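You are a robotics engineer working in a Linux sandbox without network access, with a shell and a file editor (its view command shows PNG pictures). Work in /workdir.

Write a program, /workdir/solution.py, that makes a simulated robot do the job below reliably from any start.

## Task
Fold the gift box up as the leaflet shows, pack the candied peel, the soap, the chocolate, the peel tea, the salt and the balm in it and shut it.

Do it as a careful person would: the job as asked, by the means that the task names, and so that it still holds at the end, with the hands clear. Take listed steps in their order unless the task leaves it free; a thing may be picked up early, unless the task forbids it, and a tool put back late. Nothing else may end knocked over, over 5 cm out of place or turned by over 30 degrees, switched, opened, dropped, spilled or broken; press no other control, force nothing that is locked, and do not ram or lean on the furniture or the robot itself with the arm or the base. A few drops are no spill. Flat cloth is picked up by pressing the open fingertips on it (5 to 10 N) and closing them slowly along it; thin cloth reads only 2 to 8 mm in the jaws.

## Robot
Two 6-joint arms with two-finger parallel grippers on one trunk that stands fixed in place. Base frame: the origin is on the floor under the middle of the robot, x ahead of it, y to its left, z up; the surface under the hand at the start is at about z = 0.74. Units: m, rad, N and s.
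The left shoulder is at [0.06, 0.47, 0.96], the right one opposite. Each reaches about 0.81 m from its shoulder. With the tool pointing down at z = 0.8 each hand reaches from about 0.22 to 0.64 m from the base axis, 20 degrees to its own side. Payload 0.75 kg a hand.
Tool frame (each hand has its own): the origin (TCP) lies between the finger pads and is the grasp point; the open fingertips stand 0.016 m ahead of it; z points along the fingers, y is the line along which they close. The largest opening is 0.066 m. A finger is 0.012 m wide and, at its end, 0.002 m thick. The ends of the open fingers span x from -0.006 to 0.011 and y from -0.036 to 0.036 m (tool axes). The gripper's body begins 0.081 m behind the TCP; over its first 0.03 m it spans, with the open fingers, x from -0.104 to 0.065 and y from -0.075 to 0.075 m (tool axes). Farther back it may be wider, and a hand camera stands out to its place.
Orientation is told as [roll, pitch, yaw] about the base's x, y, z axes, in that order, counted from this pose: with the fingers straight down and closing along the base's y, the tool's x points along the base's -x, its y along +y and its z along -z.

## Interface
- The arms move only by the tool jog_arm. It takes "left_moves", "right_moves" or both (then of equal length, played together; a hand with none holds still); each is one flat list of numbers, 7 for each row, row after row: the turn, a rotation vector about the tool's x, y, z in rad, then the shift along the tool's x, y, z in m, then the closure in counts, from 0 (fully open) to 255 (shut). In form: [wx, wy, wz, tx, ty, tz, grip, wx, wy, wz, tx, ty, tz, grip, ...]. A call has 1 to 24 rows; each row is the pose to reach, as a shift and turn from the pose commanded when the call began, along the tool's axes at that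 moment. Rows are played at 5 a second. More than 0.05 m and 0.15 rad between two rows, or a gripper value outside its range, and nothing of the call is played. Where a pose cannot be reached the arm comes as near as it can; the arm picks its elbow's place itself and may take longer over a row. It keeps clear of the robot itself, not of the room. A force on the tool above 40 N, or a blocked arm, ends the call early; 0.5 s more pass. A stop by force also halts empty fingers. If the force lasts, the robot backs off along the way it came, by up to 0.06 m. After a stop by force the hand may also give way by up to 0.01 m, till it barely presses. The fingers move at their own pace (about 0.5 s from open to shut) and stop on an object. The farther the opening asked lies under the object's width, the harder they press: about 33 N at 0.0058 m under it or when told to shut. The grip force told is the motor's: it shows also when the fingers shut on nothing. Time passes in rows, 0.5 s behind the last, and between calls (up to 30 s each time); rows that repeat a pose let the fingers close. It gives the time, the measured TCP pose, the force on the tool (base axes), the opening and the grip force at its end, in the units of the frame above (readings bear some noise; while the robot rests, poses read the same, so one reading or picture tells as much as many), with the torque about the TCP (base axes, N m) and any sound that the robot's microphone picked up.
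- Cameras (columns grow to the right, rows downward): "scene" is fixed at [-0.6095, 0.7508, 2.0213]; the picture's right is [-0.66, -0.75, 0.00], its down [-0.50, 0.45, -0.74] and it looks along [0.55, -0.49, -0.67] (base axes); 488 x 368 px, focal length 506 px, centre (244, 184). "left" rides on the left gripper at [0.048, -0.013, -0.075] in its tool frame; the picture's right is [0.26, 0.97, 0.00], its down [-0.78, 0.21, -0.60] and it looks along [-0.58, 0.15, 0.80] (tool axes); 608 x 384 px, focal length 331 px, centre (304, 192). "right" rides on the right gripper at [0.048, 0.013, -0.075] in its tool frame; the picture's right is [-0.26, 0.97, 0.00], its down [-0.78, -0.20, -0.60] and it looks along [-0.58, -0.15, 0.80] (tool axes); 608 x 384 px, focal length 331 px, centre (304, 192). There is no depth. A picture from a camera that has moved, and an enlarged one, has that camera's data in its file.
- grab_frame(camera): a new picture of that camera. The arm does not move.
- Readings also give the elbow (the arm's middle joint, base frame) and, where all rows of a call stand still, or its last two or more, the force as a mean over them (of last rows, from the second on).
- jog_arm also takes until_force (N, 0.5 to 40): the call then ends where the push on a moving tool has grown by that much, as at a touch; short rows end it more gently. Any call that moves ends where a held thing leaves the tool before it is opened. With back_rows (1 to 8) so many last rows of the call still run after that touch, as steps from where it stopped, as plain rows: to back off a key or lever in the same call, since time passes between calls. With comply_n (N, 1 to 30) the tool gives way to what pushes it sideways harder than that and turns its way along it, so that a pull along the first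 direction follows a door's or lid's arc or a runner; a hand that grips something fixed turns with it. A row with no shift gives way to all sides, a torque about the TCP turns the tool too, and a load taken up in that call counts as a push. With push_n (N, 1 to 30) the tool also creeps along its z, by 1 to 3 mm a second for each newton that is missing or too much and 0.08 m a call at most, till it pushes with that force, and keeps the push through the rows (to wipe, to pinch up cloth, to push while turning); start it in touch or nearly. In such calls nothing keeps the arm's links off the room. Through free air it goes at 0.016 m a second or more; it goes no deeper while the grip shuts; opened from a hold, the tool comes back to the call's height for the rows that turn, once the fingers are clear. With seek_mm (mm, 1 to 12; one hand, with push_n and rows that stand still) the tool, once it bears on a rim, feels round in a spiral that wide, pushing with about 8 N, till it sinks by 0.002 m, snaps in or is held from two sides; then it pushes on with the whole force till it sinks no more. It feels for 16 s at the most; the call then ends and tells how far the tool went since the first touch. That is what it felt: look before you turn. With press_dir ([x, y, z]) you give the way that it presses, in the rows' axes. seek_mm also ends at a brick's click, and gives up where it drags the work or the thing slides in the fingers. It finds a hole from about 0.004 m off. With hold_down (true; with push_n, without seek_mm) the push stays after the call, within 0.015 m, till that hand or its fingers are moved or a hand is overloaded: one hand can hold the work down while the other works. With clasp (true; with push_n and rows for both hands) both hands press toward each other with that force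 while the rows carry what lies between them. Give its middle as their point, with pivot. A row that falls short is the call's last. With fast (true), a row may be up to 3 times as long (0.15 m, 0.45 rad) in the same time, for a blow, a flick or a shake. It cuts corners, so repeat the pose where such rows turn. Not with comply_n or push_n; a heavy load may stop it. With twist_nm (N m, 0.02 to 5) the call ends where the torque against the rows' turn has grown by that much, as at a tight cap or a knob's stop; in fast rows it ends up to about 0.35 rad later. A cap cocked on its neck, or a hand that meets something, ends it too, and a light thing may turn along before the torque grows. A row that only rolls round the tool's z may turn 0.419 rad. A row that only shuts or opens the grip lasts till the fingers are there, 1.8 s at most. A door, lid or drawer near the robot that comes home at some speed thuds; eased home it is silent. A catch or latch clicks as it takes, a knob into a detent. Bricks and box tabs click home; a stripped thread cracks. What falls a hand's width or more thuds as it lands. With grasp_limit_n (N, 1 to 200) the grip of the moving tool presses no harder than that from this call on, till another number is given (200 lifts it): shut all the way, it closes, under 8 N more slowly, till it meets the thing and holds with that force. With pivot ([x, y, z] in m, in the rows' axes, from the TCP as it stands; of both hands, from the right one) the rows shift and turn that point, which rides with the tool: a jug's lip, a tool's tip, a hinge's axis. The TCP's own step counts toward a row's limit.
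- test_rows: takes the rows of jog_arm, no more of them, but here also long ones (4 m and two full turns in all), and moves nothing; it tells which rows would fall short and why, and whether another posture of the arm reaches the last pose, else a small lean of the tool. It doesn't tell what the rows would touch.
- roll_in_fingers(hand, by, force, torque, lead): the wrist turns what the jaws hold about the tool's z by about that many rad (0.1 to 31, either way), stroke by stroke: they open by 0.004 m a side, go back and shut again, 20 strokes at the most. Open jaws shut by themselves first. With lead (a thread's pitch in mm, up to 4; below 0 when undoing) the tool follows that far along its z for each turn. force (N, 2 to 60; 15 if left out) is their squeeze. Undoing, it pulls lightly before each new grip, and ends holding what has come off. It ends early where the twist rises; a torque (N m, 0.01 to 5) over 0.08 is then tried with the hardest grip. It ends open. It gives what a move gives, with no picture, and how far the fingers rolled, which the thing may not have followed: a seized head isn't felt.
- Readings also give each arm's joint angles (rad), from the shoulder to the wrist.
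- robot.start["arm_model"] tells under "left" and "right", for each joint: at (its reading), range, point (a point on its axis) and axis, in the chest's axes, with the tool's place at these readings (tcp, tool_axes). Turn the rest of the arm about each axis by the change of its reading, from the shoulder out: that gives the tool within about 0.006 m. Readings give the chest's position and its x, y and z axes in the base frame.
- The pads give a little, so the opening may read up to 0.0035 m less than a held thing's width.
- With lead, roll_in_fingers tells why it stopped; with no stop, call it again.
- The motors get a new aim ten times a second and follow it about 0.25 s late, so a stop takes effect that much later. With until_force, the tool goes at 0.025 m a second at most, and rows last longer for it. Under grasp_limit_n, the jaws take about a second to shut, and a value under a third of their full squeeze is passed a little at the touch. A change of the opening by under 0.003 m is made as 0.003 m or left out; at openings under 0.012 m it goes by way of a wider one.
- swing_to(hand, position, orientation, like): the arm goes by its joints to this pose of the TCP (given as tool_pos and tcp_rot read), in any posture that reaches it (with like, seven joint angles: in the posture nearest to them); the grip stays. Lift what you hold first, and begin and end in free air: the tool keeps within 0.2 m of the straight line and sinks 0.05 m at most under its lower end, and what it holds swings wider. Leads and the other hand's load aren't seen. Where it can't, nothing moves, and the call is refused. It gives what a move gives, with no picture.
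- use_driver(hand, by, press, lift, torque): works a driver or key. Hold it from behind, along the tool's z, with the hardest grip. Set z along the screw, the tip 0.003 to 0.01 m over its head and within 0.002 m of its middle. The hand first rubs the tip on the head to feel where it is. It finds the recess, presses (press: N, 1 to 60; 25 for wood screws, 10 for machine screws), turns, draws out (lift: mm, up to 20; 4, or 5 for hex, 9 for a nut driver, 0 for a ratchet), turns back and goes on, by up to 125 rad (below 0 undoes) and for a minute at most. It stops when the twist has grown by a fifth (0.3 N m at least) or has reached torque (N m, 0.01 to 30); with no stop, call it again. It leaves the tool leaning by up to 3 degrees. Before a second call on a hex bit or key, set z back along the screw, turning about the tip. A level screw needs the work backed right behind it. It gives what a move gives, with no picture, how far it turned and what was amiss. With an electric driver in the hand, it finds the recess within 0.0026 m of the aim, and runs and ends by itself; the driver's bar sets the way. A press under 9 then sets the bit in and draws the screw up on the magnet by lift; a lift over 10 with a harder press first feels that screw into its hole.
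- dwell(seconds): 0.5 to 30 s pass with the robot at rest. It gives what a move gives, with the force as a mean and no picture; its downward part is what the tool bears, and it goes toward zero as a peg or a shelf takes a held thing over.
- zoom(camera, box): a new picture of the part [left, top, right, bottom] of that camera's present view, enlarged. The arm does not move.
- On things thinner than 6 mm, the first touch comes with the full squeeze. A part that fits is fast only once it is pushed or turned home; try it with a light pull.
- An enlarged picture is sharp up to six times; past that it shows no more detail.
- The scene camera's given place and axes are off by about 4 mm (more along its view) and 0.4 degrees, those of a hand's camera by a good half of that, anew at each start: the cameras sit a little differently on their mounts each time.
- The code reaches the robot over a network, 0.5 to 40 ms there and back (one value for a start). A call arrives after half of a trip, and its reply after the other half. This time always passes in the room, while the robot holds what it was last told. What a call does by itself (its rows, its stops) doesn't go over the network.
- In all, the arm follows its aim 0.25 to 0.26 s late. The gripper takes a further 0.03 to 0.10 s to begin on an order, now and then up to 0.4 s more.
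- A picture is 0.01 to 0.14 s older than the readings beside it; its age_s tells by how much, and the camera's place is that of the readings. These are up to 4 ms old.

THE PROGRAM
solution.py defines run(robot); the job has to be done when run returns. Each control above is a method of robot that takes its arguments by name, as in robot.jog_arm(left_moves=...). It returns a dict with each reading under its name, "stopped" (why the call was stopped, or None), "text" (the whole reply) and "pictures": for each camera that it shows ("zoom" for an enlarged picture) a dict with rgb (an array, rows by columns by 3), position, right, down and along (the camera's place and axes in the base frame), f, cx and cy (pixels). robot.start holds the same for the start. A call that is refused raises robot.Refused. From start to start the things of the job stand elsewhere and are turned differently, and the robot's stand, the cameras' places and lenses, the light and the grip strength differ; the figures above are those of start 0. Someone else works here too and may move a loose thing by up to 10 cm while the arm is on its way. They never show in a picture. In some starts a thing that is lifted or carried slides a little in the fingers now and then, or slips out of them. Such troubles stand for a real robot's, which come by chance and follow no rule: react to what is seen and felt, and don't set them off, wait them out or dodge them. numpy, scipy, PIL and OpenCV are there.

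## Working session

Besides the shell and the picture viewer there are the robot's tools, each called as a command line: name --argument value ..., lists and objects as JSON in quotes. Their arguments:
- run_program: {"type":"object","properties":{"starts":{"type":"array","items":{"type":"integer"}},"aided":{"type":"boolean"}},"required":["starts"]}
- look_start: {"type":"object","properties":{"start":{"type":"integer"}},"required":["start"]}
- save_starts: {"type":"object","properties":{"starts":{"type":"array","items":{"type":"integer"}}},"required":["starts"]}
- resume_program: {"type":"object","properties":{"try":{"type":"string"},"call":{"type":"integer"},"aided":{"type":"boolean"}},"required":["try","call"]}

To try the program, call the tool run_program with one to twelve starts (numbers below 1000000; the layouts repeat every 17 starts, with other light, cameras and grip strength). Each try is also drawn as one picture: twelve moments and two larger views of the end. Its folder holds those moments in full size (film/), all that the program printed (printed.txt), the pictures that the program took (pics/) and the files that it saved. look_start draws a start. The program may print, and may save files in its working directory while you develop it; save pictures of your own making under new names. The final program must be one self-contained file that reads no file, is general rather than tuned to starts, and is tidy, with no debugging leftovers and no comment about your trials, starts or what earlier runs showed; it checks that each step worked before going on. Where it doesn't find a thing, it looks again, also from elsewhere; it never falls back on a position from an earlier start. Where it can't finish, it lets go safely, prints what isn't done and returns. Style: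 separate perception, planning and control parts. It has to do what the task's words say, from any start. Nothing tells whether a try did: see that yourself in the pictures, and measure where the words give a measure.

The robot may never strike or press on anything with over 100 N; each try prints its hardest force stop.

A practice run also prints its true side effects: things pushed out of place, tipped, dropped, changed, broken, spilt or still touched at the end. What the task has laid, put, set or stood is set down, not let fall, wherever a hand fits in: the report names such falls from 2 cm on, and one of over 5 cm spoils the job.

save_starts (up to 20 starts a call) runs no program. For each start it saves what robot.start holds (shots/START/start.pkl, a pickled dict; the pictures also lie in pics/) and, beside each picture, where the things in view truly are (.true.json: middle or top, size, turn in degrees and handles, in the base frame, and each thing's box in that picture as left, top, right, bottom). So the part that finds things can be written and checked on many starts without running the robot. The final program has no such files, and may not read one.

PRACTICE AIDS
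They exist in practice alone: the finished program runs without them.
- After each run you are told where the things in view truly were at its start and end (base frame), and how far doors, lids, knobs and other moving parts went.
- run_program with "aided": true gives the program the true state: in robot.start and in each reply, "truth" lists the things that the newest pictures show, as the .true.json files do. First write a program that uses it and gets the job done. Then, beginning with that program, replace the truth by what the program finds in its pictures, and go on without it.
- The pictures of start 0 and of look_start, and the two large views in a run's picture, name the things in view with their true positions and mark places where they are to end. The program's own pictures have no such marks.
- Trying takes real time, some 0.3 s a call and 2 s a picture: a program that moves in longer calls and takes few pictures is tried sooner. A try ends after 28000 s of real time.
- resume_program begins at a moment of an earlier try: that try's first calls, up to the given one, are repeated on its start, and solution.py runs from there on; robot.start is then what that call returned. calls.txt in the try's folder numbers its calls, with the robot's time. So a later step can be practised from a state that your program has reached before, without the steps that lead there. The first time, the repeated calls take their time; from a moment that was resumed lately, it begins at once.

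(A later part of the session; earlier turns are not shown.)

```bash
cd /workdir && cat src/a_geometry.py
```

```text
"""Folds the gift box, packs the six gifts in it and shuts it."""

import re
from collections import namedtuple
from contextlib import contextmanager, suppress
from itertools import product

import cv2
import numpy as np
from scipy.optimize import least_squares
from scipy.spatial.transform import Rotation

# ======================================================================
# Geometry
# ======================================================================

UP = np.array([0.0, 0.0, 1.0])
DOWN_POSE = np.diag([-1.0, 1.0, -1.0])
HANDS = ("left", "right")
OTHER = {"left": "right", "right": "left"}
TABLE = 0.74
rad = np.radians


class Failed(Exception):
    """A step that went wrong; it may be tried again."""


def vec(*values):
    return np.array(values, float)


def unit(v):
    v = np.asarray(v, float)
    return v / np.linalg.norm(v)


def apart(a, b):
    """The level distance between two points."""
    return np.hypot(a[0] - b[0], a[1] - b[1])


def wrap(angle):
    return (angle + np.pi) % (2 * np.pi) - np.pi


def turn(rotvec):
    return cv2.Rodrigues(np.asarray(rotvec, float))[0]


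def turn_of(R):
    return Rotation.from_matrix(R).as_rotvec()


def pose(R=np.eye(3), p=(0, 0, 0)):
    T = np.eye(4)
    T[:3, :3] = R
    T[:3, 3] = p
    return T


def inverse(T):
    return pose(T[:3, :3].T, -T[:3, :3].T @ T[:3, 3])


def apply(T, points):
    return np.asarray(points, float) @ T[:3, :3].T + T[:3, 3]


def twist(x):
    """Pose from a rotation vector and a shift."""
    return pose(turn(x[:3]), x[3:6])


def twist_of(T):
    return np.r_[turn_of(T[:3, :3]), T[:3, 3]]


def blend(A, B, t):
    R = A[:3, :3] @ turn(t * turn_of(A[:3, :3].T @ B[:3, :3]))
    return pose(R, (1 - t) * A[:3, 3] + t * B[:3, 3])


def on_table(x, y, yaw, height=0.0):
    return pose(turn([0, 0, yaw]), [x, y, TABLE + height])


# ======================================================================
# The robot's shape
# ======================================================================

SHOULDER = {"left": vec(0.06, 0.47, 0.96), "right": vec(0.06, -0.47, 0.96)}
MIRROR = {"left": -1.0, "right": 1.0}
UPPER_ARM, FOREARM, WRIST, CRANK = 0.3059, 0.2999, 0.1997, 0.196
Q_LOW = vec(-3.05, -1.81, 0.04, -3.05, -1.83, -3.05)
Q_HIGH = vec(3.05, 1.22, 3.10, 3.05, 2.19, 3.05)
OPEN = 0.066
TIP = vec(0.004, 0.0, 0.016)
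FLARE = 0.096
FINGER = np.array([
    (0.0089, 0.0, 0.016), (-0.0007, 0.0, 0.016), (0.0089, 0.002, 0.016), (-0.0007, 0.002, 0.016),
    (0.0195, 0.005, -0.035), (0.0195, 0.023, -0.035), (0.031, 0.006, -0.050), (0.031, 0.029, -0.050),
    (-0.027, 0.007, -0.058), (-0.027, 0.030, -0.058), (0.033, 0.007, -0.060), (0.033, 0.030, -0.060),
    (0.022, 0.009, -0.081), (0.022, 0.028, -0.081), (-0.022, 0.009, -0.081), (-0.022, 0.028, -0.081)])


def finger_hulls(width):
    """Corner points of the two fingers in the tool frame."""
    return [(FINGER + [0, width / 2, 0]) * [1, side, 1] for side in (1, -1)]


def finger_points(T, width, side=0):
    """Corner points of one finger (side +1 or -1) or of both, with the tool at T."""
    return apply(T, np.vstack([hull for s, hull in zip((1, -1), finger_hulls(width)) if s != -side]))


def pad_end(side, width):
    """The middle of a pad's end in the tool frame; side 0 for the middle between both."""
    return TIP + [0, side * width / 2, 0]


def block(low, high):
    return np.array([[x, y, z] for x in (low[0], high[0]) for y in (low[1], high[1]) for z in (low[2], high[2])])


def hand_hulls(width):
    """Convex parts that cover a hand, in the tool frame."""
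    return finger_hulls(width) + [block((-0.035, -0.075, -0.13), (0.035, 0.075, -0.081)),
                                  block((-0.104, -0.025, -0.14), (-0.03, 0.025, -0.081)),
                                  block((0.03, -0.035, -0.11), (0.068, 0.035, -0.065)),
                                  block((-0.04, -0.045, -0.23), (0.04, 0.045, -0.11))]


def hand_pose(point, along, closing, local=TIP):
    """The tool pose that points `along`, closes as nearly as can be along `closing`, and has `local` at `point`."""
    z = unit(along)
    y = unit(closing - np.dot(closing, z) * z)
    R = np.column_stack([np.cross(y, z), y, z])
    return pose(R, point - R @ local)


def leaning(way, degrees):
    """The direction that leans from straight down toward `way`."""
    return unit(way) * np.sin(rad(degrees)) - UP * np.cos(rad(degrees))


def shifted(T, shift):
    return pose(T[:3, :3], T[:3, 3] + shift)


def finger_pose(point, along, closing, side=0, width=0.0):
    """The pose with the end of one pad (side +1 or -1; 0 for both) over a point and down at its height."""
    T = hand_pose(point, along, closing, pad_end(side, width))
    return shifted(T, UP * (point[2] - finger_points(T, width, side)[:, 2].min()))


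def chain(hand, q):
    """Elbow, wrist and tool pose at the joint angles q."""
    s = MIRROR[hand]
    waist = turn([0, 0, s * q[0]])
    elbow = SHOULDER[hand] + waist @ vec(np.sin(q[1] + CRANK), 0, np.cos(q[1] + CRANK)) * UPPER_ARM
    forearm = waist @ turn([0, q[1] + q[2], 0])
    wrist = elbow + forearm[:, 2] * FOREARM
    R = forearm @ turn([0, 0, s * q[3]]) @ turn([0, q[4], 0]) @ turn([0, 0, s * q[5]])
    return elbow, wrist, pose(R, wrist + WRIST * R[:, 2])


def forward(hand, q):
    return chain(hand, q)[2]


def joint_loads(hand, q, point, force):
    """The torques with which the joints exert that force at that point."""
    s = MIRROR[hand]
    elbow, wrist, tool = chain(hand, q)
    across = turn([0, 0, s * q[0]])[:, 1]
    forearm = unit(wrist - elbow)
    axes = [s * UP, across, across, s * forearm, turn(s * q[3] * forearm) @ across, s * tool[:3, 2]]
    hubs = [SHOULDER[hand], SHOULDER[hand], elbow, wrist, wrist, wrist]
    return np.array([axis @ np.cross(point - hub, force) for axis, hub in zip(axes, hubs)])


def joints_for(hand, T):
    """Joint angles that give the tool pose T, or None where the arm is too short."""
    w = T[:3, 3] - WRIST * T[:3, 2] - SHOULDER[hand]
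    azimuth, out = np.arctan2(w[1], w[0]), np.hypot(w[0], w[1])
    cos_bend = (w @ w - UPPER_ARM ** 2 - FOREARM ** 2) / (2 * UPPER_ARM * FOREARM)
    if abs(cos_bend) >= 1:
        return None
    bend = np.arccos(cos_bend)
    upper = np.arctan2(out, w[2]) - np.arctan2(FOREARM * np.sin(bend), UPPER_ARM + FOREARM * cos_bend)
    M = (turn([0, 0, azimuth]) @ turn([0, upper + bend, 0])).T @ T[:3, :3]
    s = MIRROR[hand]
    return vec(s * azimuth, upper - CRANK, bend + CRANK, s * np.arctan2(M[1, 2], M[0, 2]),
               np.arccos(np.clip(M[2, 2], -1, 1)), s * np.arctan2(M[2, 1], -M[2, 0]))


class ArmErrors:
    """How an arm truly stands, against its readings: joint zeros, foot and camera mount."""

    SPREAD = np.r_[0.03, 0.012, 0.012, 0.06, 0.035, 0.06, [0.006] * 2, [0.005] * 3, [0.004] * 3, [0.003] * 3]

    def __init__(self, hand, values=None):
        self.hand = hand
        self.values = np.zeros(len(self.SPREAD)) if values is None else values
        v = self.values
        self.zeros = v[:6]
        tilt = turn([v[6], v[7], 0])
        self.foot = pose(tilt, SHOULDER[hand] - tilt @ SHOULDER[hand] + v[8:11])
        self.mount_turn = turn(v[11:14])
        self.mount_shift = v[14:17]

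    def tool(self, q, read):
        return self.foot @ forward(self.hand, q + self.zeros) @ inverse(forward(self.hand, q)) @ read

    def mount(self, told):
        return pose(self.mount_turn @ told[:3, :3], told[:3, 3] + self.mount_shift)

    def joints(self, T):
        q = joints_for(self.hand, inverse(self.foot) @ T)
        return None if q is None else q - self.zeros


# ======================================================================
# The box's shape: X across, Y from the front wall to the lid, origin in the floor's middle
# ======================================================================

CARD = 0.0028
HALF_X, HALF_Y, WALL = 0.0965, 0.0815, 0.055
FOLDING_PLACE = vec(0.388, 0.205, 0.0)


def _mirrored(outline):
    return [(-x, y) for x, y in outline[::-1]]


def _flipped(outline):
    return [(x, -y) for x, y in outline[::-1]]


def _both(half):
    return half + _mirrored(half)


_SIDE = [(0.0965, -0.0786), (0.1512, -0.0786), (0.1512, 0.0786), (0.0965, 0.0786)]
_EAR = [(0.0994, 0.0786), (0.1494, 0.0786), (0.1494, 0.118), (0.1394, 0.1378), (0.0994, 0.1378)]
_WING = [(0.0918, 0.1428), (0.101, 0.1444), (0.1102, 0.1504), (0.1206, 0.1612), (0.1302, 0.1756),
         (0.1388, 0.1944), (0.1388, 0.264), (0.0918, 0.2822)]
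_INNER = [(0.0358, -0.1956), (0.0375, -0.1988), (0.068, -0.1988), (0.0698, -0.1956), (0.0907, -0.1956),
          (0.0936, -0.1432)]

# name: (parent, a point of the crease, its axis, outline)
PANELS = {
    "floor": (None, (0, 0), (1, 0), _both([(0.0965, -0.0815), (0.0965, 0.0815)])),
    "right side": ("floor", (0.0965, 0), (0, -1), _SIDE),
    "left side": ("floor", (-0.0965, 0), (0, 1), _mirrored(_SIDE)),
    "right back ear": ("right side", (0.1244, 0.0786), (1, 0), _EAR),
    "left back ear": ("left side", (-0.1244, 0.0786), (1, 0), _mirrored(_EAR)),
    "right front ear": ("right side", (0.1244, -0.0786), (-1, 0), _flipped(_EAR)),
    "left front ear": ("left side", (-0.1244, -0.0786), (-1, 0), _flipped(_mirrored(_EAR))),
    "front wall": ("floor", (0, -0.0815), (-1, 0), _both([(0.0978, -0.1376), (0.0978, -0.0815)])),
    "wall top": ("front wall", (0, -0.1368), (-1, 0), _both([(0.094, -0.1432), (0.094, -0.1376)])),
    "inner wall": ("wall top", (0, -0.1432), (-1, 0), _both(_INNER)),
    "back wall": ("floor", (0, 0.0815), (1, 0), _both([(0.0963, 0.0815), (0.0963, 0.1368)])),
    "lid": ("back wall", (0, 0.1368), (1, 0), _both([(0.0922, 0.1368), (0.0922, 0.289)])),
    "right lid wing": ("lid", (0.0918, 0.2128), (0, -1), _WING),
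    "left lid wing": ("lid", (-0.0918, 0.2128), (0, 1), _mirrored(_WING)),
    "lid flap": ("lid", (0, 0.289), (1, 0), _both([(0.087, 0.289), (0.0752, 0.3352)])),
}
NAMES = list(PANELS)
OUTLINES = {name: np.array([(x, y, 0.0) for x, y in PANELS[name][3]]) for name in NAMES}


class Box:
    """Where the box lies and how far each crease is folded."""

    def __init__(self, place, angles=None):
        self.place = np.array(place, float)
        self.angles = dict.fromkeys(NAMES[1:], 0.0)
        self.angles.update(angles or {})

    @property
    def frame(self):
        return on_table(*self.place, CARD / 2)

    def fold(self, *names):
        """The sum of those creases' folds, in degrees."""
        return np.degrees(sum(self.angles[name] for name in names))

    def folded(self, angles):
        return Box(self.place, {**self.angles, **angles})

    def moved(self, shift):
        return Box(self.place + [*shift[:2], 0], self.angles)

    def local(self, point):
        return apply(inverse(self.frame), point)

    def holds(self, point):
        return bool(np.all(abs(self.local(point)[:2]) < (HALF_X, HALF_Y)))

    def corners(self):
        return np.vstack([apply(frame, OUTLINES[name]) for name, frame in self.frames().items()])

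    def frames(self):
        """For each panel, the pose that takes its points on the flat blank to the room."""
        frames = {"floor": self.frame}
        for name in NAMES[1:]:
            parent, point, axis, _ = PANELS[name]
            R, h = turn(vec(*axis, 0) * self.angles[name]), vec(*point, 0)
            frames[name] = frames[parent] @ pose(R, h - R @ h)
        return frames

    def point(self, x, y, z=0.0):
        return apply(self.frame, [x, y, z])

    def way(self, x, y, z=0.0):
        return self.frame[:3, :3] @ vec(x, y, z)


class Crease:
    """A crease of the box in the room: `out` runs over its unfolded panel, which folds toward `up`."""

    def __init__(self, box, name, at=0.0):
        parent, point, axis, _ = PANELS[name]
        frame = box.frames()[parent]
        self.hinge = apply(frame, vec(*point, 0) + at * abs(vec(*axis, 0)))
        self.axis, self.up = frame[:3, :3] @ vec(*axis, 0), frame[:3, 2]
        self.out = np.cross(self.up, self.axis)
        self.fold = np.degrees(box.angles[name])

    def way(self, degrees):
        return self.out * np.cos(rad(degrees)) + self.up * np.sin(rad(degrees))

    def point(self, degrees, radius, outside=CARD / 2):
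        """A point on the outer face of the panel, folded by that angle."""
        return self.hinge + radius * self.way(degrees) + outside * self.way(degrees - 90)

    def angle_of(self, point):
        """The fold at which the panel's outer face touches that point."""
        x, y = (point - self.hinge) @ self.out, (point - self.hinge) @ self.up
        return np.degrees(np.arctan2(y, x) + CARD / 2 / np.hypot(x, y)) % 360


def rest_after(degrees):
    """The fold that a crease keeps once it was held at that angle."""
    return 0.62 * (degrees - 8.5)


class Grip:
    """A hold on a panel by its faces: at a point of the flat blank, with the fingers pointing `along` it."""

    def __init__(self, name, point, along, side):
        self.name, self.local = name, hand_pose(vec(*point), vec(*along, 0), side * UP)

    def on(self, box):
        return box.frames()[self.name] @ self.local


# ======================================================================
# The gifts: each has a white label band across its coloured top
# ======================================================================

Kind = namedtuple("Kind", "hue shade length width")
GIFTS = {"candied peel": Kind(32, 1.03, 0.052, 0.042), "soap": Kind(54, 1.0, 0.052, 0.040),
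         "chocolate": Kind(17, 0.57, 0.052, 0.042), "peel tea": Kind(148, 0.6, 0.046, 0.046),
         "salt": Kind(216, 0.77, 0.046, 0.046), "balm": Kind(2, 0.85, 0.044, 0.044)}
GIFT_HEIGHT = 0.0177


class Gift(namedtuple("Gift", "name foot along")):
    """A gift with the middle of its underside and the level direction of its label."""

    @property
    def kind(self):
        return GIFTS[self.name]

    @property
    def round(self):
        return self.kind.length == self.kind.width

    def gap_to(self, point):
        """The level distance from the gift's rim to a point."""
        if self.round:
            return apart(point, self.foot) - self.kind.width / 2
        offset = [(point - self.foot) @ way for way in (self.along, np.cross(UP, self.along))]
        return np.max(np.abs(offset) - vec(self.kind.length, self.kind.width) / 2)
```

```bash
cd /workdir && cat src/b_perception.py
```

```text
# ======================================================================
# Perception
# ======================================================================

CARD_TINT = 0.38


def camera_pose(picture):
    u, _, v = np.linalg.svd(np.column_stack([picture["right"], picture["down"], picture["along"]]))
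    return pose(u @ v, picture["position"])


def sample(image, uv):
    grid = uv.reshape(-1, 1, 2) if uv.ndim == 2 else uv
    grid = grid.astype(np.float32)
    return cv2.remap(image, grid[..., 0], grid[..., 1], cv2.INTER_LINEAR).reshape(uv.shape[:-1] + image.shape[2:])


def in_front(points, near=0.01):
    """The part of a polygon (camera frame) that lies before the camera."""
    kept = []
    for a, b in zip(points, np.roll(points, -1, 0)):
        if a[2] >= near:
            kept.append(a)
        if (a[2] >= near) != (b[2] >= near):
            kept.append(a + (b - a) * (near - a[2]) / (b[2] - a[2]))
    return np.array(kept)


class View:
    """A picture from a hand's camera, with the arm's state at that time."""

    def __init__(self, picture, hand, told_mount, width, errors, cast=0.0):
        self.rgb, self.f = picture["rgb"], picture["f"]
        self.centre = vec(picture["cx"] - 0.5, picture["cy"] - 0.5)
        self.shape = self.rgb.shape[:2]
        self.hand, self.told_mount, self.width = hand, told_mount, width
        self.read = camera_pose(picture) @ inverse(told_mount)
        self.q = joints_for(hand, self.read)
        self.camera = self.camera_by(errors)
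        self.balance(cast)
        self.hidden = np.zeros(self.shape, np.float32)
        for hull in finger_hulls(width):
            self.hide(apply(inverse(errors.mount(told_mount)), hull), 8 if errors.values.any() else 20)

    def balance(self, cast):
        """Works out by how much red outweighs blue, as a difference and as a ratio, without the camera's cast."""
        soft = cv2.GaussianBlur(self.rgb.astype(np.float32), (0, 0), 0.7)
        red, blue = soft[..., 0], soft[..., 2] * np.float32(np.exp(cast))
        tint = np.log((red + 12) / (blue + 12))
        unbleached = np.minimum(tint * np.clip(1 + (red - 228) / 17, 1, 2), CARD_TINT)
        self.cast, self.warmth, self.tint = cast, red - blue, np.maximum(tint, unbleached)

    @property
    def evidence(self):
        """+1 where card is seen, -1 where something else is, 0 where the robot hides it."""
        return (np.where(self.tint > 0.6 * CARD_TINT, 1, -1) * (1 - self.hidden)).astype(np.float32)

    def camera_by(self, errors):
        return errors.tool(self.q, self.read) @ errors.mount(self.told_mount)

    def pixels(self, Q):
        """Pixels of points given in the camera's frame."""
        return self.centre + self.f * Q[..., :2] / np.maximum(Q[..., 2:], 1e-3)

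    def project(self, P):
        return self.pixels(apply(inverse(self.camera), P))

    def shows(self, point, radius):
        """Whether a level disc round that point is in full view."""
        disc = point + radius * np.array([(np.cos(a), np.sin(a), 0) for a in np.arange(12) * np.pi / 6] + [(0, 0, 0)])
        return bool(np.all(sample(1 - self.hidden, self.project(disc)) > 0.99))

    def hide(self, Q, margin, near=0.006):
        """Marks what the convex body with the corners Q (camera frame) covers."""
        front, back = Q[Q[:, 2] >= near], Q[Q[:, 2] < near]
        if len(front) == 0:
            return
        if len(back):
            t = (near - front[:, None, 2]) / (back[None, :, 2] - front[:, None, 2])
            front = np.vstack([front, (front[:, None] + t[..., None] * (back[None] - front[:, None])).reshape(-1, 3)])
        hull = cv2.convexHull(np.clip(self.pixels(front), -2e4, 2e4).astype(np.int32))
        cv2.fillConvexPoly(self.hidden, hull, 1.0)
        cv2.polylines(self.hidden, [hull], True, 1.0, 2 * margin)

    def card_edges(self, uv, outward, reach, hidden=None):
        """How far along `outward` the card ends, near each pixel uv, and where such an end was found."""
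        k = 3
        steps = np.arange(-reach - k, reach + k + 1.0)
        line = uv[:, None] + steps[None, :, None] * outward[:, None]
        warmth, tint = sample(self.warmth, line), sample(self.tint, line)
        lost = sample(1 - (self.hidden if hidden is None else hidden), line) < 0.99

        def at(offset):
            return slice(k + offset, len(steps) - k + offset)

        drop = warmth[:, at(-1)] - warmth[:, at(1)] + 0.5 * (warmth[:, at(-2)] - warmth[:, at(2)])
        fits = ((tint[:, at(-3)] > 0.55 * CARD_TINT) & (tint[:, at(-3)] - tint[:, at(3)] > 0.15)
                & ~lost[:, at(-3)] & ~lost[:, at(3)])
        score = np.where(fits, drop, 0) * np.exp(-0.5 * (steps[at(0)] / (0.9 * reach)) ** 2)
        i, j = np.arange(len(uv)), np.clip(score.argmax(1), 1, score.shape[1] - 2)
        a, b, c = drop[i, j - 1], drop[i, j], drop[i, j + 1]
        offset = steps[at(0)][j] + np.clip(0.5 * (a - c) / np.minimum(a - 2 * b + c, -1e-3), -1, 1)
        visible = ~lost[:, len(steps) // 2]
        return offset, (score[i, j] > 8) & visible, visible


def colour_cast(views):
    """A camera's colour cast, from views of the table with the card on it."""
    spots = np.array([(x, y, TABLE) for x in np.arange(0.28, 0.58, 0.005) for y in np.arange(-0.3, 0.5, 0.005)])
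    tints = []
    for view in views:
        uv = view.project(spots)
        tints += list(sample(view.tint, uv)[sample(1 - view.hidden, uv) > 0.99] + view.cast)
    tints = np.array(tints)
    return np.median(tints[tints >= np.percentile(tints, (10, 90)).mean()]) - CARD_TINT


def _rim_points(step=0.004):
    rows = []
    for index, name in enumerate(NAMES):
        for a, b in zip(OUTLINES[name], np.roll(OUTLINES[name], -1, 0)):
            n = int(np.linalg.norm(b - a) / step)
            rows += [[index, *(a + (k + 0.5) / n * (b - a)), *unit(b - a)] for k in range(n)]
    rows = np.array(rows)
    return rows[:, 0].astype(int), rows[:, 1:4], rows[:, 4:]


def _carried_by(name):
    return [] if name is None else [name] + _carried_by(PANELS[name][0])


RIM_PANEL, RIM_POINT, RIM_WAY = _rim_points()
MOVES = np.array([[crease in _carried_by(name) for crease in NAMES] for name in NAMES])


def box_mask(view, box, camera=None):
    to_camera = inverse(view.camera if camera is None else camera)
    mask = np.zeros(view.shape, np.uint8)
    for name, frame in box.frames().items():
        Q = in_front(apply(to_camera @ frame, OUTLINES[name]))
        if len(Q) > 2:
            cv2.fillPoly(mask, [np.round(np.clip(view.pixels(Q), -3e4, 3e4) * 16).astype(np.int32)], 1, 8, 4)
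    return mask.astype(np.float32)


def silhouette(view, box, camera):
    """Points on the box's outline as seen: their panels, places (camera frame) and outward ways (picture)."""
    frames = box.frames()
    T = np.array([inverse(camera) @ frames[name] for name in NAMES])[RIM_PANEL]
    Q = np.einsum("nij,nj->ni", T[:, :3, :3], RIM_POINT) + T[:, :3, 3]
    uv = view.pixels(Q)
    along = view.pixels(Q + 1e-3 * np.einsum("nij,nj->ni", T[:, :3, :3], RIM_WAY)) - uv
    outward = along[:, ::-1] * [1, -1] / (np.linalg.norm(along, axis=1, keepdims=True) + 1e-9)
    mask = box_mask(view, box, camera)
    step = sample(mask, uv - 3 * outward) - sample(mask, uv + 3 * outward)
    outward *= np.sign(step)[:, None]
    keep = ((abs(step) > 0.8) & (Q[:, 2] > 0.03) & (sample(mask, uv + 6 * outward) < 0.2)
            & np.all((uv > 5) & (uv < vec(*view.shape[::-1]) - 6), axis=1))
    face = T[:, :3, 2]
    Q = Q + face * np.sign(((view.pixels(Q + 1e-3 * face) - uv) * outward).sum(1))[:, None] * CARD / 2
    return RIM_PANEL[keep], Q[keep], outward[keep]


def pixel_rates(view, Q, outward):
    """Pixels moved outward for each metre that the points Q move (camera frame)."""
    return np.column_stack([outward, -(outward * Q[:, :2]).sum(1) / Q[:, 2]]) * view.f / Q[:, 2:]


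def robust_step(J, offsets, prior, pull, reach):
    """Least squares that lets go of strays; gives the step, its information and the residuals."""
    x = np.zeros(J.shape[1])
    for scale in (1.0, 0.5, 0.25, 0.25, 0.25, 0.25):
        weight = 1 / (1 + ((offsets - J @ x) / (scale * reach)) ** 2) / (reach / 3) ** 2
        information = (J * weight[:, None]).T @ J
        x = np.linalg.solve(information + prior, (J * weight[:, None]).T @ offsets + prior @ pull)
    return x, information, offsets - J @ x


def fit_camera(view, box, camera, reaches=(40, 40, 30, 20, 14, 10, 6, 4, 3, 3)):
    """The camera's pose by the box's outline, its information, and the share of the outline that agrees."""
    prior = np.diag([1 / 0.02 ** 2] * 3 + [1 / 0.004 ** 2] * 3)
    for reach in reaches:
        _, Q, outward = silhouette(view, box, camera)
        if len(Q) < 20:
            return None
        offsets, found, visible = view.card_edges(view.pixels(Q), outward, reach)
        if found.sum() < 20:
            return None
        rates = pixel_rates(view, Q[found], outward[found])
        J = -np.hstack([np.cross(Q[found], rates), rates])
        x, information, rest = robust_step(J, offsets[found], prior, np.zeros(6), reach)
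        camera = camera @ twist(x)
    return camera, information, (abs(rest) < 1).sum() / max(visible.sum(), 60)


def fit_box(views, box, doubt, slack=0.01, reaches=(30, 20, 14, 10, 6, 4, 3, 3)):
    """The box as the views show it, and the share of each panel's outline that agrees.

    `doubt` tells for some creases by how many degrees they may be off; `slack` does so for the place, in m.
    """
    spread = np.r_[slack, slack, slack * 6, [rad(doubt.get(name, 0.5)) for name in NAMES[1:]],
                   np.tile([0.002] * 3 + [0.0006] * 3, len(views))]
    first = np.r_[box.place, list(box.angles.values()), np.zeros(6 * len(views))]
    x, n = first.copy(), 2 + len(NAMES)
    for reach in reaches:
        creases = [Crease(box, name) for name in NAMES[1:]]
        blocks, offsets, panels, shown = [], [], [], []
        for k, view in enumerate(views):
            camera = view.camera @ twist(x[n + 6 * k:n + 6 * k + 6])
            panel, Q, outward = silhouette(view, box, camera)
            if len(Q) == 0:
                continue
            offset, found, visible = view.card_edges(view.pixels(Q), outward, reach)
            shown.append(panel[visible])
            panel, Q = panel[found], Q[found]
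            rates = pixel_rates(view, Q, outward[found])
            P, ways = apply(camera, Q), rates @ camera[:3, :3].T
            J = np.zeros((len(Q), len(x)))
            J[:, :2] = ways[:, :2]
            J[:, 2] = (np.cross(UP, P - box.point(0, 0)) * ways).sum(1)
            for c, crease in enumerate(creases):
                J[:, 3 + c] = (np.cross(crease.axis, P - crease.hinge) * ways).sum(1) * MOVES[panel, c + 1]
            J[:, n + 6 * k:n + 6 * k + 6] = -np.hstack([np.cross(Q, rates), rates])
            blocks.append(J), offsets.append(offset[found]), panels.append(panel)
        if sum(map(len, blocks)) < 20:
            return box, Agreement(np.zeros(0, int), np.zeros(0, int))
        step, _, rest = robust_step(np.vstack(blocks), np.concatenate(offsets), np.diag(4 / spread ** 2), first - x,
                                    reach)
        x += step
        box = Box(x[:3], dict(zip(NAMES[1:], x[3:n])))
    return box, Agreement(np.concatenate(shown), np.concatenate(panels)[abs(rest) < 1.5])


class Agreement:
    """For each panel, how many points of its outline should be seen, and how many were."""

    def __init__(self, shown, found):
        self.shown, self.found = (np.bincount(panels, minlength=len(NAMES)) for panels in (shown, found))

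    def share(self, *names):
        picks = [NAMES.index(name) for name in names or NAMES]
        return self.found[picks].sum() / max(self.shown[picks].sum(), 10 if names else 40)


def search_box(view, box, count=5):
    """Likely places of the box, anywhere near: its shadow from the camera is matched with the card seen."""
    cell, low, half, found = 0.005, vec(-0.2, -0.6), 76, []
    grid = low + cell * np.stack(np.mgrid[:250, :260], -1)
    Q = apply(inverse(view.camera), np.concatenate([grid, np.full(grid.shape[:2] + (1,), TABLE)], -1))
    evidence = sample(view.evidence, view.pixels(Q)) * (Q[..., 2] > 0.02)
    eye = view.camera[:3, 3]
    for yaw in np.arange(-np.pi, np.pi, rad(5)):
        shape = np.zeros((2 * half + 1,) * 2, np.float32)
        for name, frame in Box([*box.place[:2], yaw], box.angles).frames().items():
            P = apply(frame, OUTLINES[name])
            P = eye + (P - eye) * (eye[2] - TABLE) / np.maximum(eye[2] - P[:, 2:], 0.03)
            corners = (P[:, :2] - box.place[:2])[:, ::-1] / cell + half
            cv2.fillPoly(shape, [np.round(corners * 16).astype(np.int32)], 1.0, 8, 4)
        score = cv2.matchTemplate(evidence, shape, cv2.TM_CCORR)
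        at = np.unravel_index(score.argmax(), score.shape)
        found.append((score.max(), Box([*(low + cell * (np.array(at) + half)), yaw], box.angles)))
    return [box for _, box in sorted(found, key=lambda item: -item[0])[:count]]


def search_fold(view, box, name, degrees):
    """The box with that crease at the one of these angles that covers the card seen best."""
    evidence = view.evidence
    return max((box.folded({name: rad(a)}) for a in degrees), key=lambda box: (box_mask(view, box) * evidence).sum())


def follow_box(view, box, names=(), firm=()):
    """The box as it is now, given how it was thought to be, the creases last worked on and those that cannot move."""
    doubt = {crease: 4 for crease, angle in box.angles.items() if abs(angle) > rad(8)} | dict.fromkeys(firm, 0.01)

    def fitted(box, slack):
        if not names:
            return fit_box([view], box, doubt, slack)
        box = fit_box([view], box, doubt | dict.fromkeys(names, 15), slack, (30, 20, 12, 6))[0]
        guesses = [box]
        for name in names:
            guesses.append(search_fold(view, guesses[-1], name, range(-45 if "ear" in name else 0, 125, 3)))
        fits = [fit_box([view], guess, doubt | dict.fromkeys(names, 10), 0.004, (12, 8, 6, 4, 3, 3))
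                for guess in (guesses[0], guesses[-1])]
        return max(fits, key=lambda fit: fit[1].found.sum() - 0.5 * fit[1].shown.sum())

    fits = [fitted(box, 0.01)]
    if fits[0][1].share() < 0.85:
        fits += [fitted(guess, 0.015) for guess in search_box(view, box)]
    return max(fits, key=lambda fit: fit[1].share())


def likeliest_box(view, guesses, names, firm):
    """The fit, of those from several guesses at the box's folds, that covers the card seen best."""
    evidence = view.evidence
    return max((follow_box(view, guess, names, firm) for guess in guesses),
               key=lambda fit: (box_mask(view, fit[0]) * evidence).sum())


def find_gifts(view, middle, half, names=GIFTS, outside=None):
    """Those of the named gifts that lie within `half` of a point, at its height and outside that box, by name."""
    cell, top = 0.001, middle[2] + GIFT_HEIGHT
    steps = np.arange(-half - 0.04, half + 0.04, cell)
    points = np.stack(np.broadcast_arrays(middle[0] + steps[None], middle[1] + steps[:, None], top), -1)
    uv = view.project(points)
    rgb, seen = sample(view.rgb.astype(np.float32), uv), sample(1 - view.hidden, uv) > 0.99
    white = cv2.GaussianBlur(rgb.min(2) * seen, (0, 0), 0.7)
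    white = cv2.morphologyEx(white, cv2.MORPH_CLOSE, cv2.getStructuringElement(cv2.MORPH_ELLIPSE, (7, 7)))
    brightest = cv2.dilate(white, np.ones((21, 21), np.uint8))
    bands = [(white > share * brightest).astype(np.uint8) for share in (0.6, 0.7, 0.8, 0.9)]
    found = []
    for outline in (o for band in bands for o in cv2.findContours(band, cv2.RETR_LIST, cv2.CHAIN_APPROX_NONE)[0]):
        m = cv2.moments(cv2.convexHull(outline))
        if not 550 < m["m00"] < 1300:
            continue
        centre = vec(m["m10"], m["m01"]) / m["m00"]
        along = np.linalg.eigh([[m["mu20"], m["mu11"]], [m["mu11"], m["mu02"]]])[1][:, 1]
        axes = np.array([along, [-along[1], along[0]]])
        length, width = np.ptp((outline[:, 0] - centre) @ axes.T, axis=0) + 1

        def colour(xs, ys):
            return sample(rgb, centre + np.array([(x, y) for x in xs for y in ys], float) @ axes)

        paper = np.percentile(colour(range(-18, 19, 3), range(-7, 8, 2)), 75, axis=0) + 1
        flanks = [np.median(colour((-13, -11, -9, -7, 7, 9, 11, 13), side * vec(13, 14.5, 16)), axis=0) / paper
                  for side in (1, -1)]
        hues, tints, shades = cv2.cvtColor(np.float32([flanks]), cv2.COLOR_RGB2HSV)[0].T
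        whole = sample(np.float32(seen), centre + np.outer((1, -1), along) * (length / 2 + 1.5)).min() > 0.5
        foot = middle + [*(steps[0] + centre * cell), 0]
        if tints.min() < 0.1 or not 14 < width < 26 or not whole or (outside and outside.holds(foot)):
            continue
        for name in names:
            kind = GIFTS[name]
            misfit = np.r_[np.degrees(wrap(rad(hues - kind.hue))) / (15 if kind.hue < 90 else 30),
                           (shades - kind.shade) / 0.2, (length * cell + 0.0015 - kind.length) / 0.003]
            found.append((misfit @ misfit, Gift(name, foot, vec(*along, 0))))
    gifts = {}
    for misfit, gift in sorted(found, key=lambda item: item[0]):
        if misfit < 9 and gift.name not in gifts and all(apart(gift.foot, g.foot) > 0.02 for g in gifts.values()):
            gifts[gift.name] = gift
    return gifts


def finger_edges():
    """Points and ways along the fingers' outline as their own camera sees it, and a point within."""
    y, rows = OPEN / 2, []
    lines = (((0.0008, y, 0.016), (0.0074, y, 0.016), 8),
             ((-0.0014, y + 0.0002, 0.014), (-0.0149, y + 0.0038, -0.024), 16),
             ((0.0095, y + 0.0041, 0.013), (0.0152, y + 0.015, -0.014), 16))
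    for side in (vec(1, 1, 1), vec(1, -1, 1)):
        for a, b, n in lines:
            a, b = side * a, side * b
            rows += [[a + t * (b - a), unit(b - a), side * (0.002, y + 0.004, -0.002)] for t in np.linspace(0, 1, n)]
    return np.moveaxis(np.array(rows), 1, 0)


def find_fingertips(views):
    """The camera's mount as told, the middle between the open fingertips as that camera sees it, and how surely."""
    to_camera = inverse(views[0].told_mount)
    points, ways, within = finger_edges()
    shift, nothing = np.zeros(3), np.zeros(views[0].shape, np.float32)
    for reach in (30, 30, 18, 10, 5, 3, 3):
        Q = apply(to_camera, points) + shift
        uv = views[0].pixels(Q)
        along = views[0].pixels(Q + 1e-3 * ways @ to_camera[:3, :3].T) - uv
        inward = along[:, ::-1] * [1, -1] / np.linalg.norm(along, axis=1, keepdims=True)
        inward *= np.sign(((views[0].pixels(apply(to_camera, within) + shift) - uv) * inward).sum(1))[:, None]
        seen = [view.card_edges(uv, inward, reach, nothing) for view in views]
        J = np.vstack([pixel_rates(views[0], Q, inward)[found] for _, found, _ in seen])
        offsets = np.concatenate([offsets[found] for offsets, found, _ in seen])
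        x, information, _ = robust_step(J, offsets, np.eye(3) / 0.003 ** 2, -shift, reach)
        shift += x
    return views[0].told_mount, apply(to_camera, TIP) + shift, information


def whitener(information, noise):
    """Weights for a measurement with that information and some further, independent noise."""
    n = len(information)
    covariance = np.linalg.inv(information + 1e-3 * np.eye(n)) + np.diag(np.square(noise))
    return np.linalg.cholesky(np.linalg.inv(covariance)).T


def calibrate(sightings, fingertips):
    """The errors of both arms and the blank's place that best explain all sightings, and each one's misfit.

    A sighting is (view, camera pose in the blank's frame, its information, the blank's rough place).
    """
    n = len(ArmErrors.SPREAD)
    weights = [whitener(information / 4, [0.0015] * 3 + [0.0004] * 3) for _, _, information, _ in sightings]
    tip_weights = {hand: whitener(information / 4, [0.0002] * 3) for hand, (*_, information) in fingertips.items()}

    def unpack(x):
        return {hand: ArmErrors(hand, x[k * n:(k + 1) * n]) for k, hand in enumerate(HANDS)}, x[2 * n:]

    def misfit(x):
        errors, place = unpack(x)
        rows = [x[:2 * n] / np.tile(ArmErrors.SPREAD, 2)]
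        for hand, (mount, tip, _) in fingertips.items():
            rows.append(tip_weights[hand] @ (apply(inverse(errors[hand].mount(mount)), TIP) - tip))
        for (view, camera, _, _), weight in zip(sightings, weights):
            seen = Box(place).frame @ camera
            rows.append(weight @ twist_of(inverse(seen) @ view.camera_by(errors[view.hand])))
        return np.concatenate(rows)

    x = np.r_[np.zeros(2 * n), np.median([place for *_, place in sightings], axis=0)]
    x = least_squares(misfit, x, x_scale=0.01, max_nfev=15).x
    x = least_squares(misfit, x, x_scale=0.01, loss="soft_l1", f_scale=2.0, max_nfev=15).x
    rest = np.sqrt((misfit(x)[-6 * len(sightings):].reshape(-1, 6) ** 2).mean(1))
    return (*unpack(x), rest)


def sight_blank(view, guesses):
    """The best sighting of the flat blank from those guesses at it and at the camera's pose, if one agrees."""
    fits = [(*fit, box) for box, camera in guesses if (fit := fit_camera(view, box, camera))]
    camera, information, share, box = max(fits, key=lambda fit: fit[2], default=(None, None, 0, None))
    return (view, inverse(box.frame) @ camera, information, box.place) if share > 0.8 else None


def likely_cameras(view, box, errors, count=3):
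    """The camera's poses by such errors of the arm, near the given ones, as put the box best on the card seen."""
    evidence, spread = view.evidence, ArmErrors.SPREAD
    draws = errors.values + spread * np.random.default_rng(0).normal(size=(120, len(spread)))
    cameras = [view.camera_by(ArmErrors(view.hand, values)) for values in draws]
    return sorted(cameras, key=lambda camera: -(box_mask(view, box, camera) * evidence).sum())[:count]


def calibrate_on_blank(views):
    """The arms' errors and the flat blank's place from views of it, or None where they don't agree."""
    fingertips = {hand: find_fingertips([view for view in views if view.hand == hand]) for hand in HANDS}
    sightings = [sight_blank(view, [(box, view.camera) for box in search_box(view, Box(FOLDING_PLACE), 4)])
                 for view in views]
    for k in range(4):
        sightings = [found for found in sightings if found]
        if not sightings:
            return None
        errors, place, rest = calibrate(sightings, fingertips)
        while rest.max() > 2.5 and len(sightings) > 1:
            del sightings[rest.argmax()]
            errors, place, rest = calibrate(sightings, fingertips)
        box, count = Box(place), min(sum(view.hand == hand for view, *_ in sightings) for hand in HANDS)
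        if k > 0 and count >= 8 - k:
            return errors, box
        sightings = [sight_blank(view, [(box, view.camera_by(errors[view.hand]))])
                     or sight_blank(view, [(box, camera) for camera in likely_cameras(view, box, errors[view.hand])])
                     for view in views]
    return None
```

```bash
cd /workdir && cat src/c_control.py
```

```text
# ======================================================================
# Control
# ======================================================================

ROW_SHIFT, ROW_TURN, ROW_SPIN, ROWS_A_CALL = 0.045, 0.14, 0.2, 24
SAG_RATE = vec(0, 0.0223, 0.028, 0.11, 0.085, 0)
DRAG = vec(0.0038, 0.0133, 0.009, 0.0028, 0.0026, 0.006)
REVERSAL = 0.003
Q_EASY_LOW = vec(-2.5, -1.5, 0.7, -2.4, 0.3, -2.9)
Q_EASY_HIGH = vec(2.5, 1.12, 2.9, 2.4, 2.05, 2.9)
STIFFNESS = vec(85, 240, 215, 52, 80, 10)


def read_pose(reply, hand):
    R = Rotation.from_euler("xyz", reply[hand + "_tcp_rot"]).as_matrix() @ DOWN_POSE
    return pose(R, reply[hand + "_tool_pos"])


def counts(width):
    return float(np.clip(255 * (1 - width / OPEN), 0, 255))


def sag(hand, q):
    """How far the joints give under the arm's weight."""
    elbow, wrist, tool = chain(hand, q)
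    load = joint_loads(hand, q, apply(tool, [0, 0, -0.11]), -UP)
    load[:3] += joint_loads(hand, q, (elbow + wrist) / 2, -0.9 * UP)[:3]
    load[:2] += joint_loads(hand, q, (elbow + SHOULDER[hand]) / 2, -0.8 * UP)[:2]
    return SAG_RATE * load


def rows_between(hand, A, B):
    """How many rows the way between two poses takes; near its dead centre the wrist turns fast and needs more."""
    step, trail = twist_of(inverse(A) @ B), [joints_for(hand, blend(A, B, t)) for t in np.linspace(0, 1, 5)]
    spin = 4 * abs(wrap(np.diff([q[3] for q in trail if q is not None]))).max(initial=0)
    return int(max(np.linalg.norm(step[:3]) / ROW_TURN, np.linalg.norm(step[3:]) / ROW_SHIFT, spin / ROW_SPIN)) + 1


class Step:
    """A tool pose with an opening and a force to exert; what is left out stays as it was."""

    def __init__(self, tool=None, width=None, push=None):
        self.tool, self.width = tool, width
        self.push = None if push is None else np.zeros(3) + push

    def then(self, step):
        step = step if isinstance(step, Step) else Step(step)
        return Step(*(old if new is None else new for old, new in
                      zip((self.tool, self.width, self.push), (step.tool, step.width, step.push))))

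    def toward(self, step, t):
        return Step(blend(self.tool, step.tool, t), (1 - t) * self.width + t * step.width,
                    (1 - t) * self.push + t * step.push)


class Arm:
    """One arm: its readings, its errors and what it was last told."""

    def __init__(self, hand, reply):
        self.hand = hand
        self.errors = ArmErrors(hand)
        self.lift = self.cast = 0.0
        self.take(reply)
        self.told_mount = inverse(self.read) @ camera_pose(reply["pictures"][hand])
        self.grip = OPEN
        self.halted()
        self.give_up()

    def take(self, reply):
        self.read = read_pose(reply, self.hand)
        self.q = np.delete(reply[self.hand + "_joint angles"], 2)
        self.width = reply[self.hand + "_grip_width"]
        self.force = np.array(reply[self.hand + "_ft_force"])
        self.squeeze = reply[self.hand + "_gripper_force"]

    def halted(self):
        """At the start and after a stop the robot just holds the arm where it is."""
        self.ordered = forward(self.hand, self.q - sag(self.hand, self.q))
        self.adrift = True

    def give_up(self):
        """Drops what the arm was last meant to do."""
        self.wanted, self.aim = self.ordered, self.q.copy()
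        self.heading, self.push = np.zeros(6), np.zeros(3)

    @property
    def tool(self):
        """Where the tool truly is."""
        return shifted(self.errors.tool(self.q, self.read), self.lift * UP)

    @property
    def goal(self):
        """Where the tool was last meant to be."""
        return shifted(self.errors.tool(self.aim, forward(self.hand, self.aim)), self.lift * UP)

    def lowest(self, side=0):
        """The height of the lowest point of one finger (side +1 or -1) or of both."""
        return finger_points(self.tool, self.width, side)[:, 2].min()

    def hulls(self):
        """Convex parts that cover the hand and the forearm, in the room."""
        elbow, wrist, _ = chain(self.hand, self.q)
        joint = block([-0.035] * 3, [0.035] * 3)
        return [apply(self.tool, hull) for hull in hand_hulls(self.width)] + [np.vstack([elbow + joint, wrist + joint])]

    def reaches(self, T, spare=0.015):
        q = self.errors.joints(shifted(T, -self.lift * UP))
        return q is not None and np.all(q > Q_LOW + spare) and np.all(q < Q_HIGH - spare)

    def joints(self, T):
        if not self.reaches(T):
            raise Failed(f"the {self.hand} hand cannot reach {np.round(T[:3, 3], 3)}")
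        return self.errors.joints(shifted(T, -self.lift * UP))

    def at_ease(self, T):
        """Whether the arm takes that pose with room to spare."""
        q = self.errors.joints(T)
        return q is not None and np.all(q > Q_EASY_LOW) and np.all(q < Q_EASY_HIGH)

    def easiest(self, poses):
        """The first of the poses that the arm takes with room to spare."""
        for T in poses:
            if self.at_ease(T):
                return T
        raise Failed(f"the {self.hand} hand cannot reach its work")

    def order_for(self, q, push):
        """The pose to order so that, in spite of sag and friction, the joints come to q and exert that push."""
        self.heading = np.clip(self.heading + (q - self.aim) / REVERSAL, -1, 1)
        self.aim, self.push = q, push
        give = joint_loads(self.hand, q, apply(forward(self.hand, q), TIP), push) / STIFFNESS
        self.wanted = forward(self.hand, q - sag(self.hand, q) + DRAG * self.heading + give)
        return self.wanted


class Body:
    """Moves the two arms along true poses."""

    def __init__(self, robot):
        self.robot = robot
        self.arms = {hand: Arm(hand, robot.start) for hand in HANDS}
        self.reply = robot.start
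        self.clicks = 0

    def take(self, reply):
        self.reply = reply
        self.clicks += str(reply.get("heard")).count("click")
        for arm in self.arms.values():
            arm.take(reply)

    def swing(self, hand, q):
        """Orders a posture outright, after which it is known exactly what the robot holds."""
        arm = self.arms[hand]
        arm.heading[:] = 0
        order = arm.order_for(q, np.zeros(3))
        angles = Rotation.from_matrix(order[:3, :3] @ DOWN_POSE).as_euler("xyz")
        with suppress(self.robot.Refused):
            self.take(self.robot.swing_to(hand=hand, position=order[:3, 3].tolist(), orientation=angles.tolist(),
                                          like=np.insert(q, 2, 0).tolist()))
            arm.ordered, arm.adrift = order, False

    def travel(self, hand, end, width=None):
        """Takes a hand through free air, by a straight way of its joints."""
        arm = self.arms[hand]
        start = arm.aim
        width = arm.grip if width is None else width
        trail = [forward(hand, start + t * (end - start)) for t in np.linspace(0, 1, 9)]
        gaps = np.array([twist_of(inverse(A) @ B) for A, B in zip(trail, trail[1:])])
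        n = int(8 * max(np.linalg.norm(gaps[:, :3], axis=1).max() / 0.13,
                        np.linalg.norm(gaps[:, 3:], axis=1).max() / 0.04)) + 1
        step = Step(None, width, 0)
        return self.play({hand: [(start + (k + 1) / n * (end - start), step) for k in range(n)]})

    def relax(self, hand, width):
        """Ends any push and sets the opening, with the arm about where it is but off the ends of its joints."""
        q = np.clip(self.arms[hand].q, Q_LOW + 0.03, Q_HIGH - 0.03)
        self.play({hand: [(q, Step(None, width, 0))] * 4})

    def limit_grip(self, hand, force):
        arm = self.arms[hand]
        self.take(self.robot.jog_arm(**{hand + "_moves": [0.0] * 6 + [counts(arm.grip)]}, grasp_limit_n=force))

    def wait(self, seconds):
        self.take(self.robot.dwell(seconds=seconds))

    def move(self, speed=0.15, **paths):
        """Takes each hand through its list of steps; two lists are played together."""
        tracks = {}
        for hand, path in paths.items():
            arm = self.arms[hand]
            tracks[hand] = [Step(arm.goal, arm.grip, arm.push)]
            for step in path:
                tracks[hand].append(tracks[hand][-1].then(step))
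        legs = max(map(len, tracks.values()))
        for track in tracks.values():
            track += [track[-1]] * (legs - len(track))
        shift = min(speed / 5, 0.03)
        plan = {hand: [] for hand in tracks}
        for k in range(1, legs):
            gaps = [twist_of(inverse(track[k - 1].tool) @ track[k].tool) for track in tracks.values()]
            n = int(max(max(np.linalg.norm(gap[3:]) / shift, np.linalg.norm(gap[:3]) / min(0.11, shift * 12))
                        for gap in gaps)) + 1
            for hand, track in tracks.items():
                steps = [track[k - 1].toward(track[k], (i + 1) / n) for i in range(n)]
                plan[hand] += [(self.arms[hand].joints(step.tool), step) for step in steps]
        return self.play(plan)

    def play(self, plan):
        """Plays the rows, and goes on where a held thing only left the fingers; tells whether all were played."""
        orders = {hand: [(self.arms[hand].order_for(q, step.push), step.width) for q, step in rows]
                  for hand, rows in plan.items()}
        played = True
        while any(orders.values()):
            orders, call, done = self._within_limits(orders), {}, ROWS_A_CALL
            for hand, rows in orders.items():
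                arm, rows = self.arms[hand], rows[:ROWS_A_CALL]
                back = inverse(arm.ordered)
                call[hand + "_moves"] = [float(v) for T, width in rows for v in (*twist_of(back @ T), counts(width))]
                arm.ordered, arm.grip = rows[-1]
            self.take(self.robot.jog_arm(**call))
            if not self.reply["stopped"]:
                if any("out of reach" in key for key in self.reply):
                    for hand in orders:
                        self.arms[hand].halted()
                        self.arms[hand].give_up()
                    return False
                orders = {hand: rows[done:] for hand, rows in orders.items()}
                continue
            for arm in self.arms.values():
                arm.halted()
            slip = re.search(r"row (\d+).*left the tool", self.reply["stopped"])
            if slip:
                orders = {hand: rows[max(int(slip[1]) - 1, 1):] or rows[-1:] for hand, rows in orders.items()}
            else:
                for hand in orders:
                    self.arms[hand].give_up()
                orders, played = {}, False
            count = max([1, *map(len, orders.values())])
            orders = {hand: orders.get(hand, [(arm.wanted, arm.grip)] * count) for hand, arm in self.arms.items()}
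        return played

    def _within_limits(self, orders):
        """Adds rows where the step between two is longer than the robot takes."""
        last = {hand: self.arms[hand].ordered for hand in orders}
        out = {hand: [] for hand in orders}
        for row in zip(*orders.values()):
            n = max(rows_between(hand, last[hand], T) for hand, (T, _) in zip(orders, row))
            for hand, (T, width) in zip(orders, row):
                out[hand] += [(blend(last[hand], T, (k + 1) / n), width) for k in range(n)]
                last[hand] = T
        return out

    def look(self, hand):
        """A picture from that hand's camera, once the arm has come to rest."""
        arm = self.arms[hand]
        self.take(self.robot.dwell(seconds=0.5))
        picture = self.robot.grab_frame(camera=hand)["pictures"][hand]
        view = View(picture, hand, arm.told_mount, arm.width, arm.errors, arm.cast)
        for hull in self.arms[OTHER[hand]].hulls():
            view.hide(apply(inverse(view.camera), hull), 6)
        return view
```

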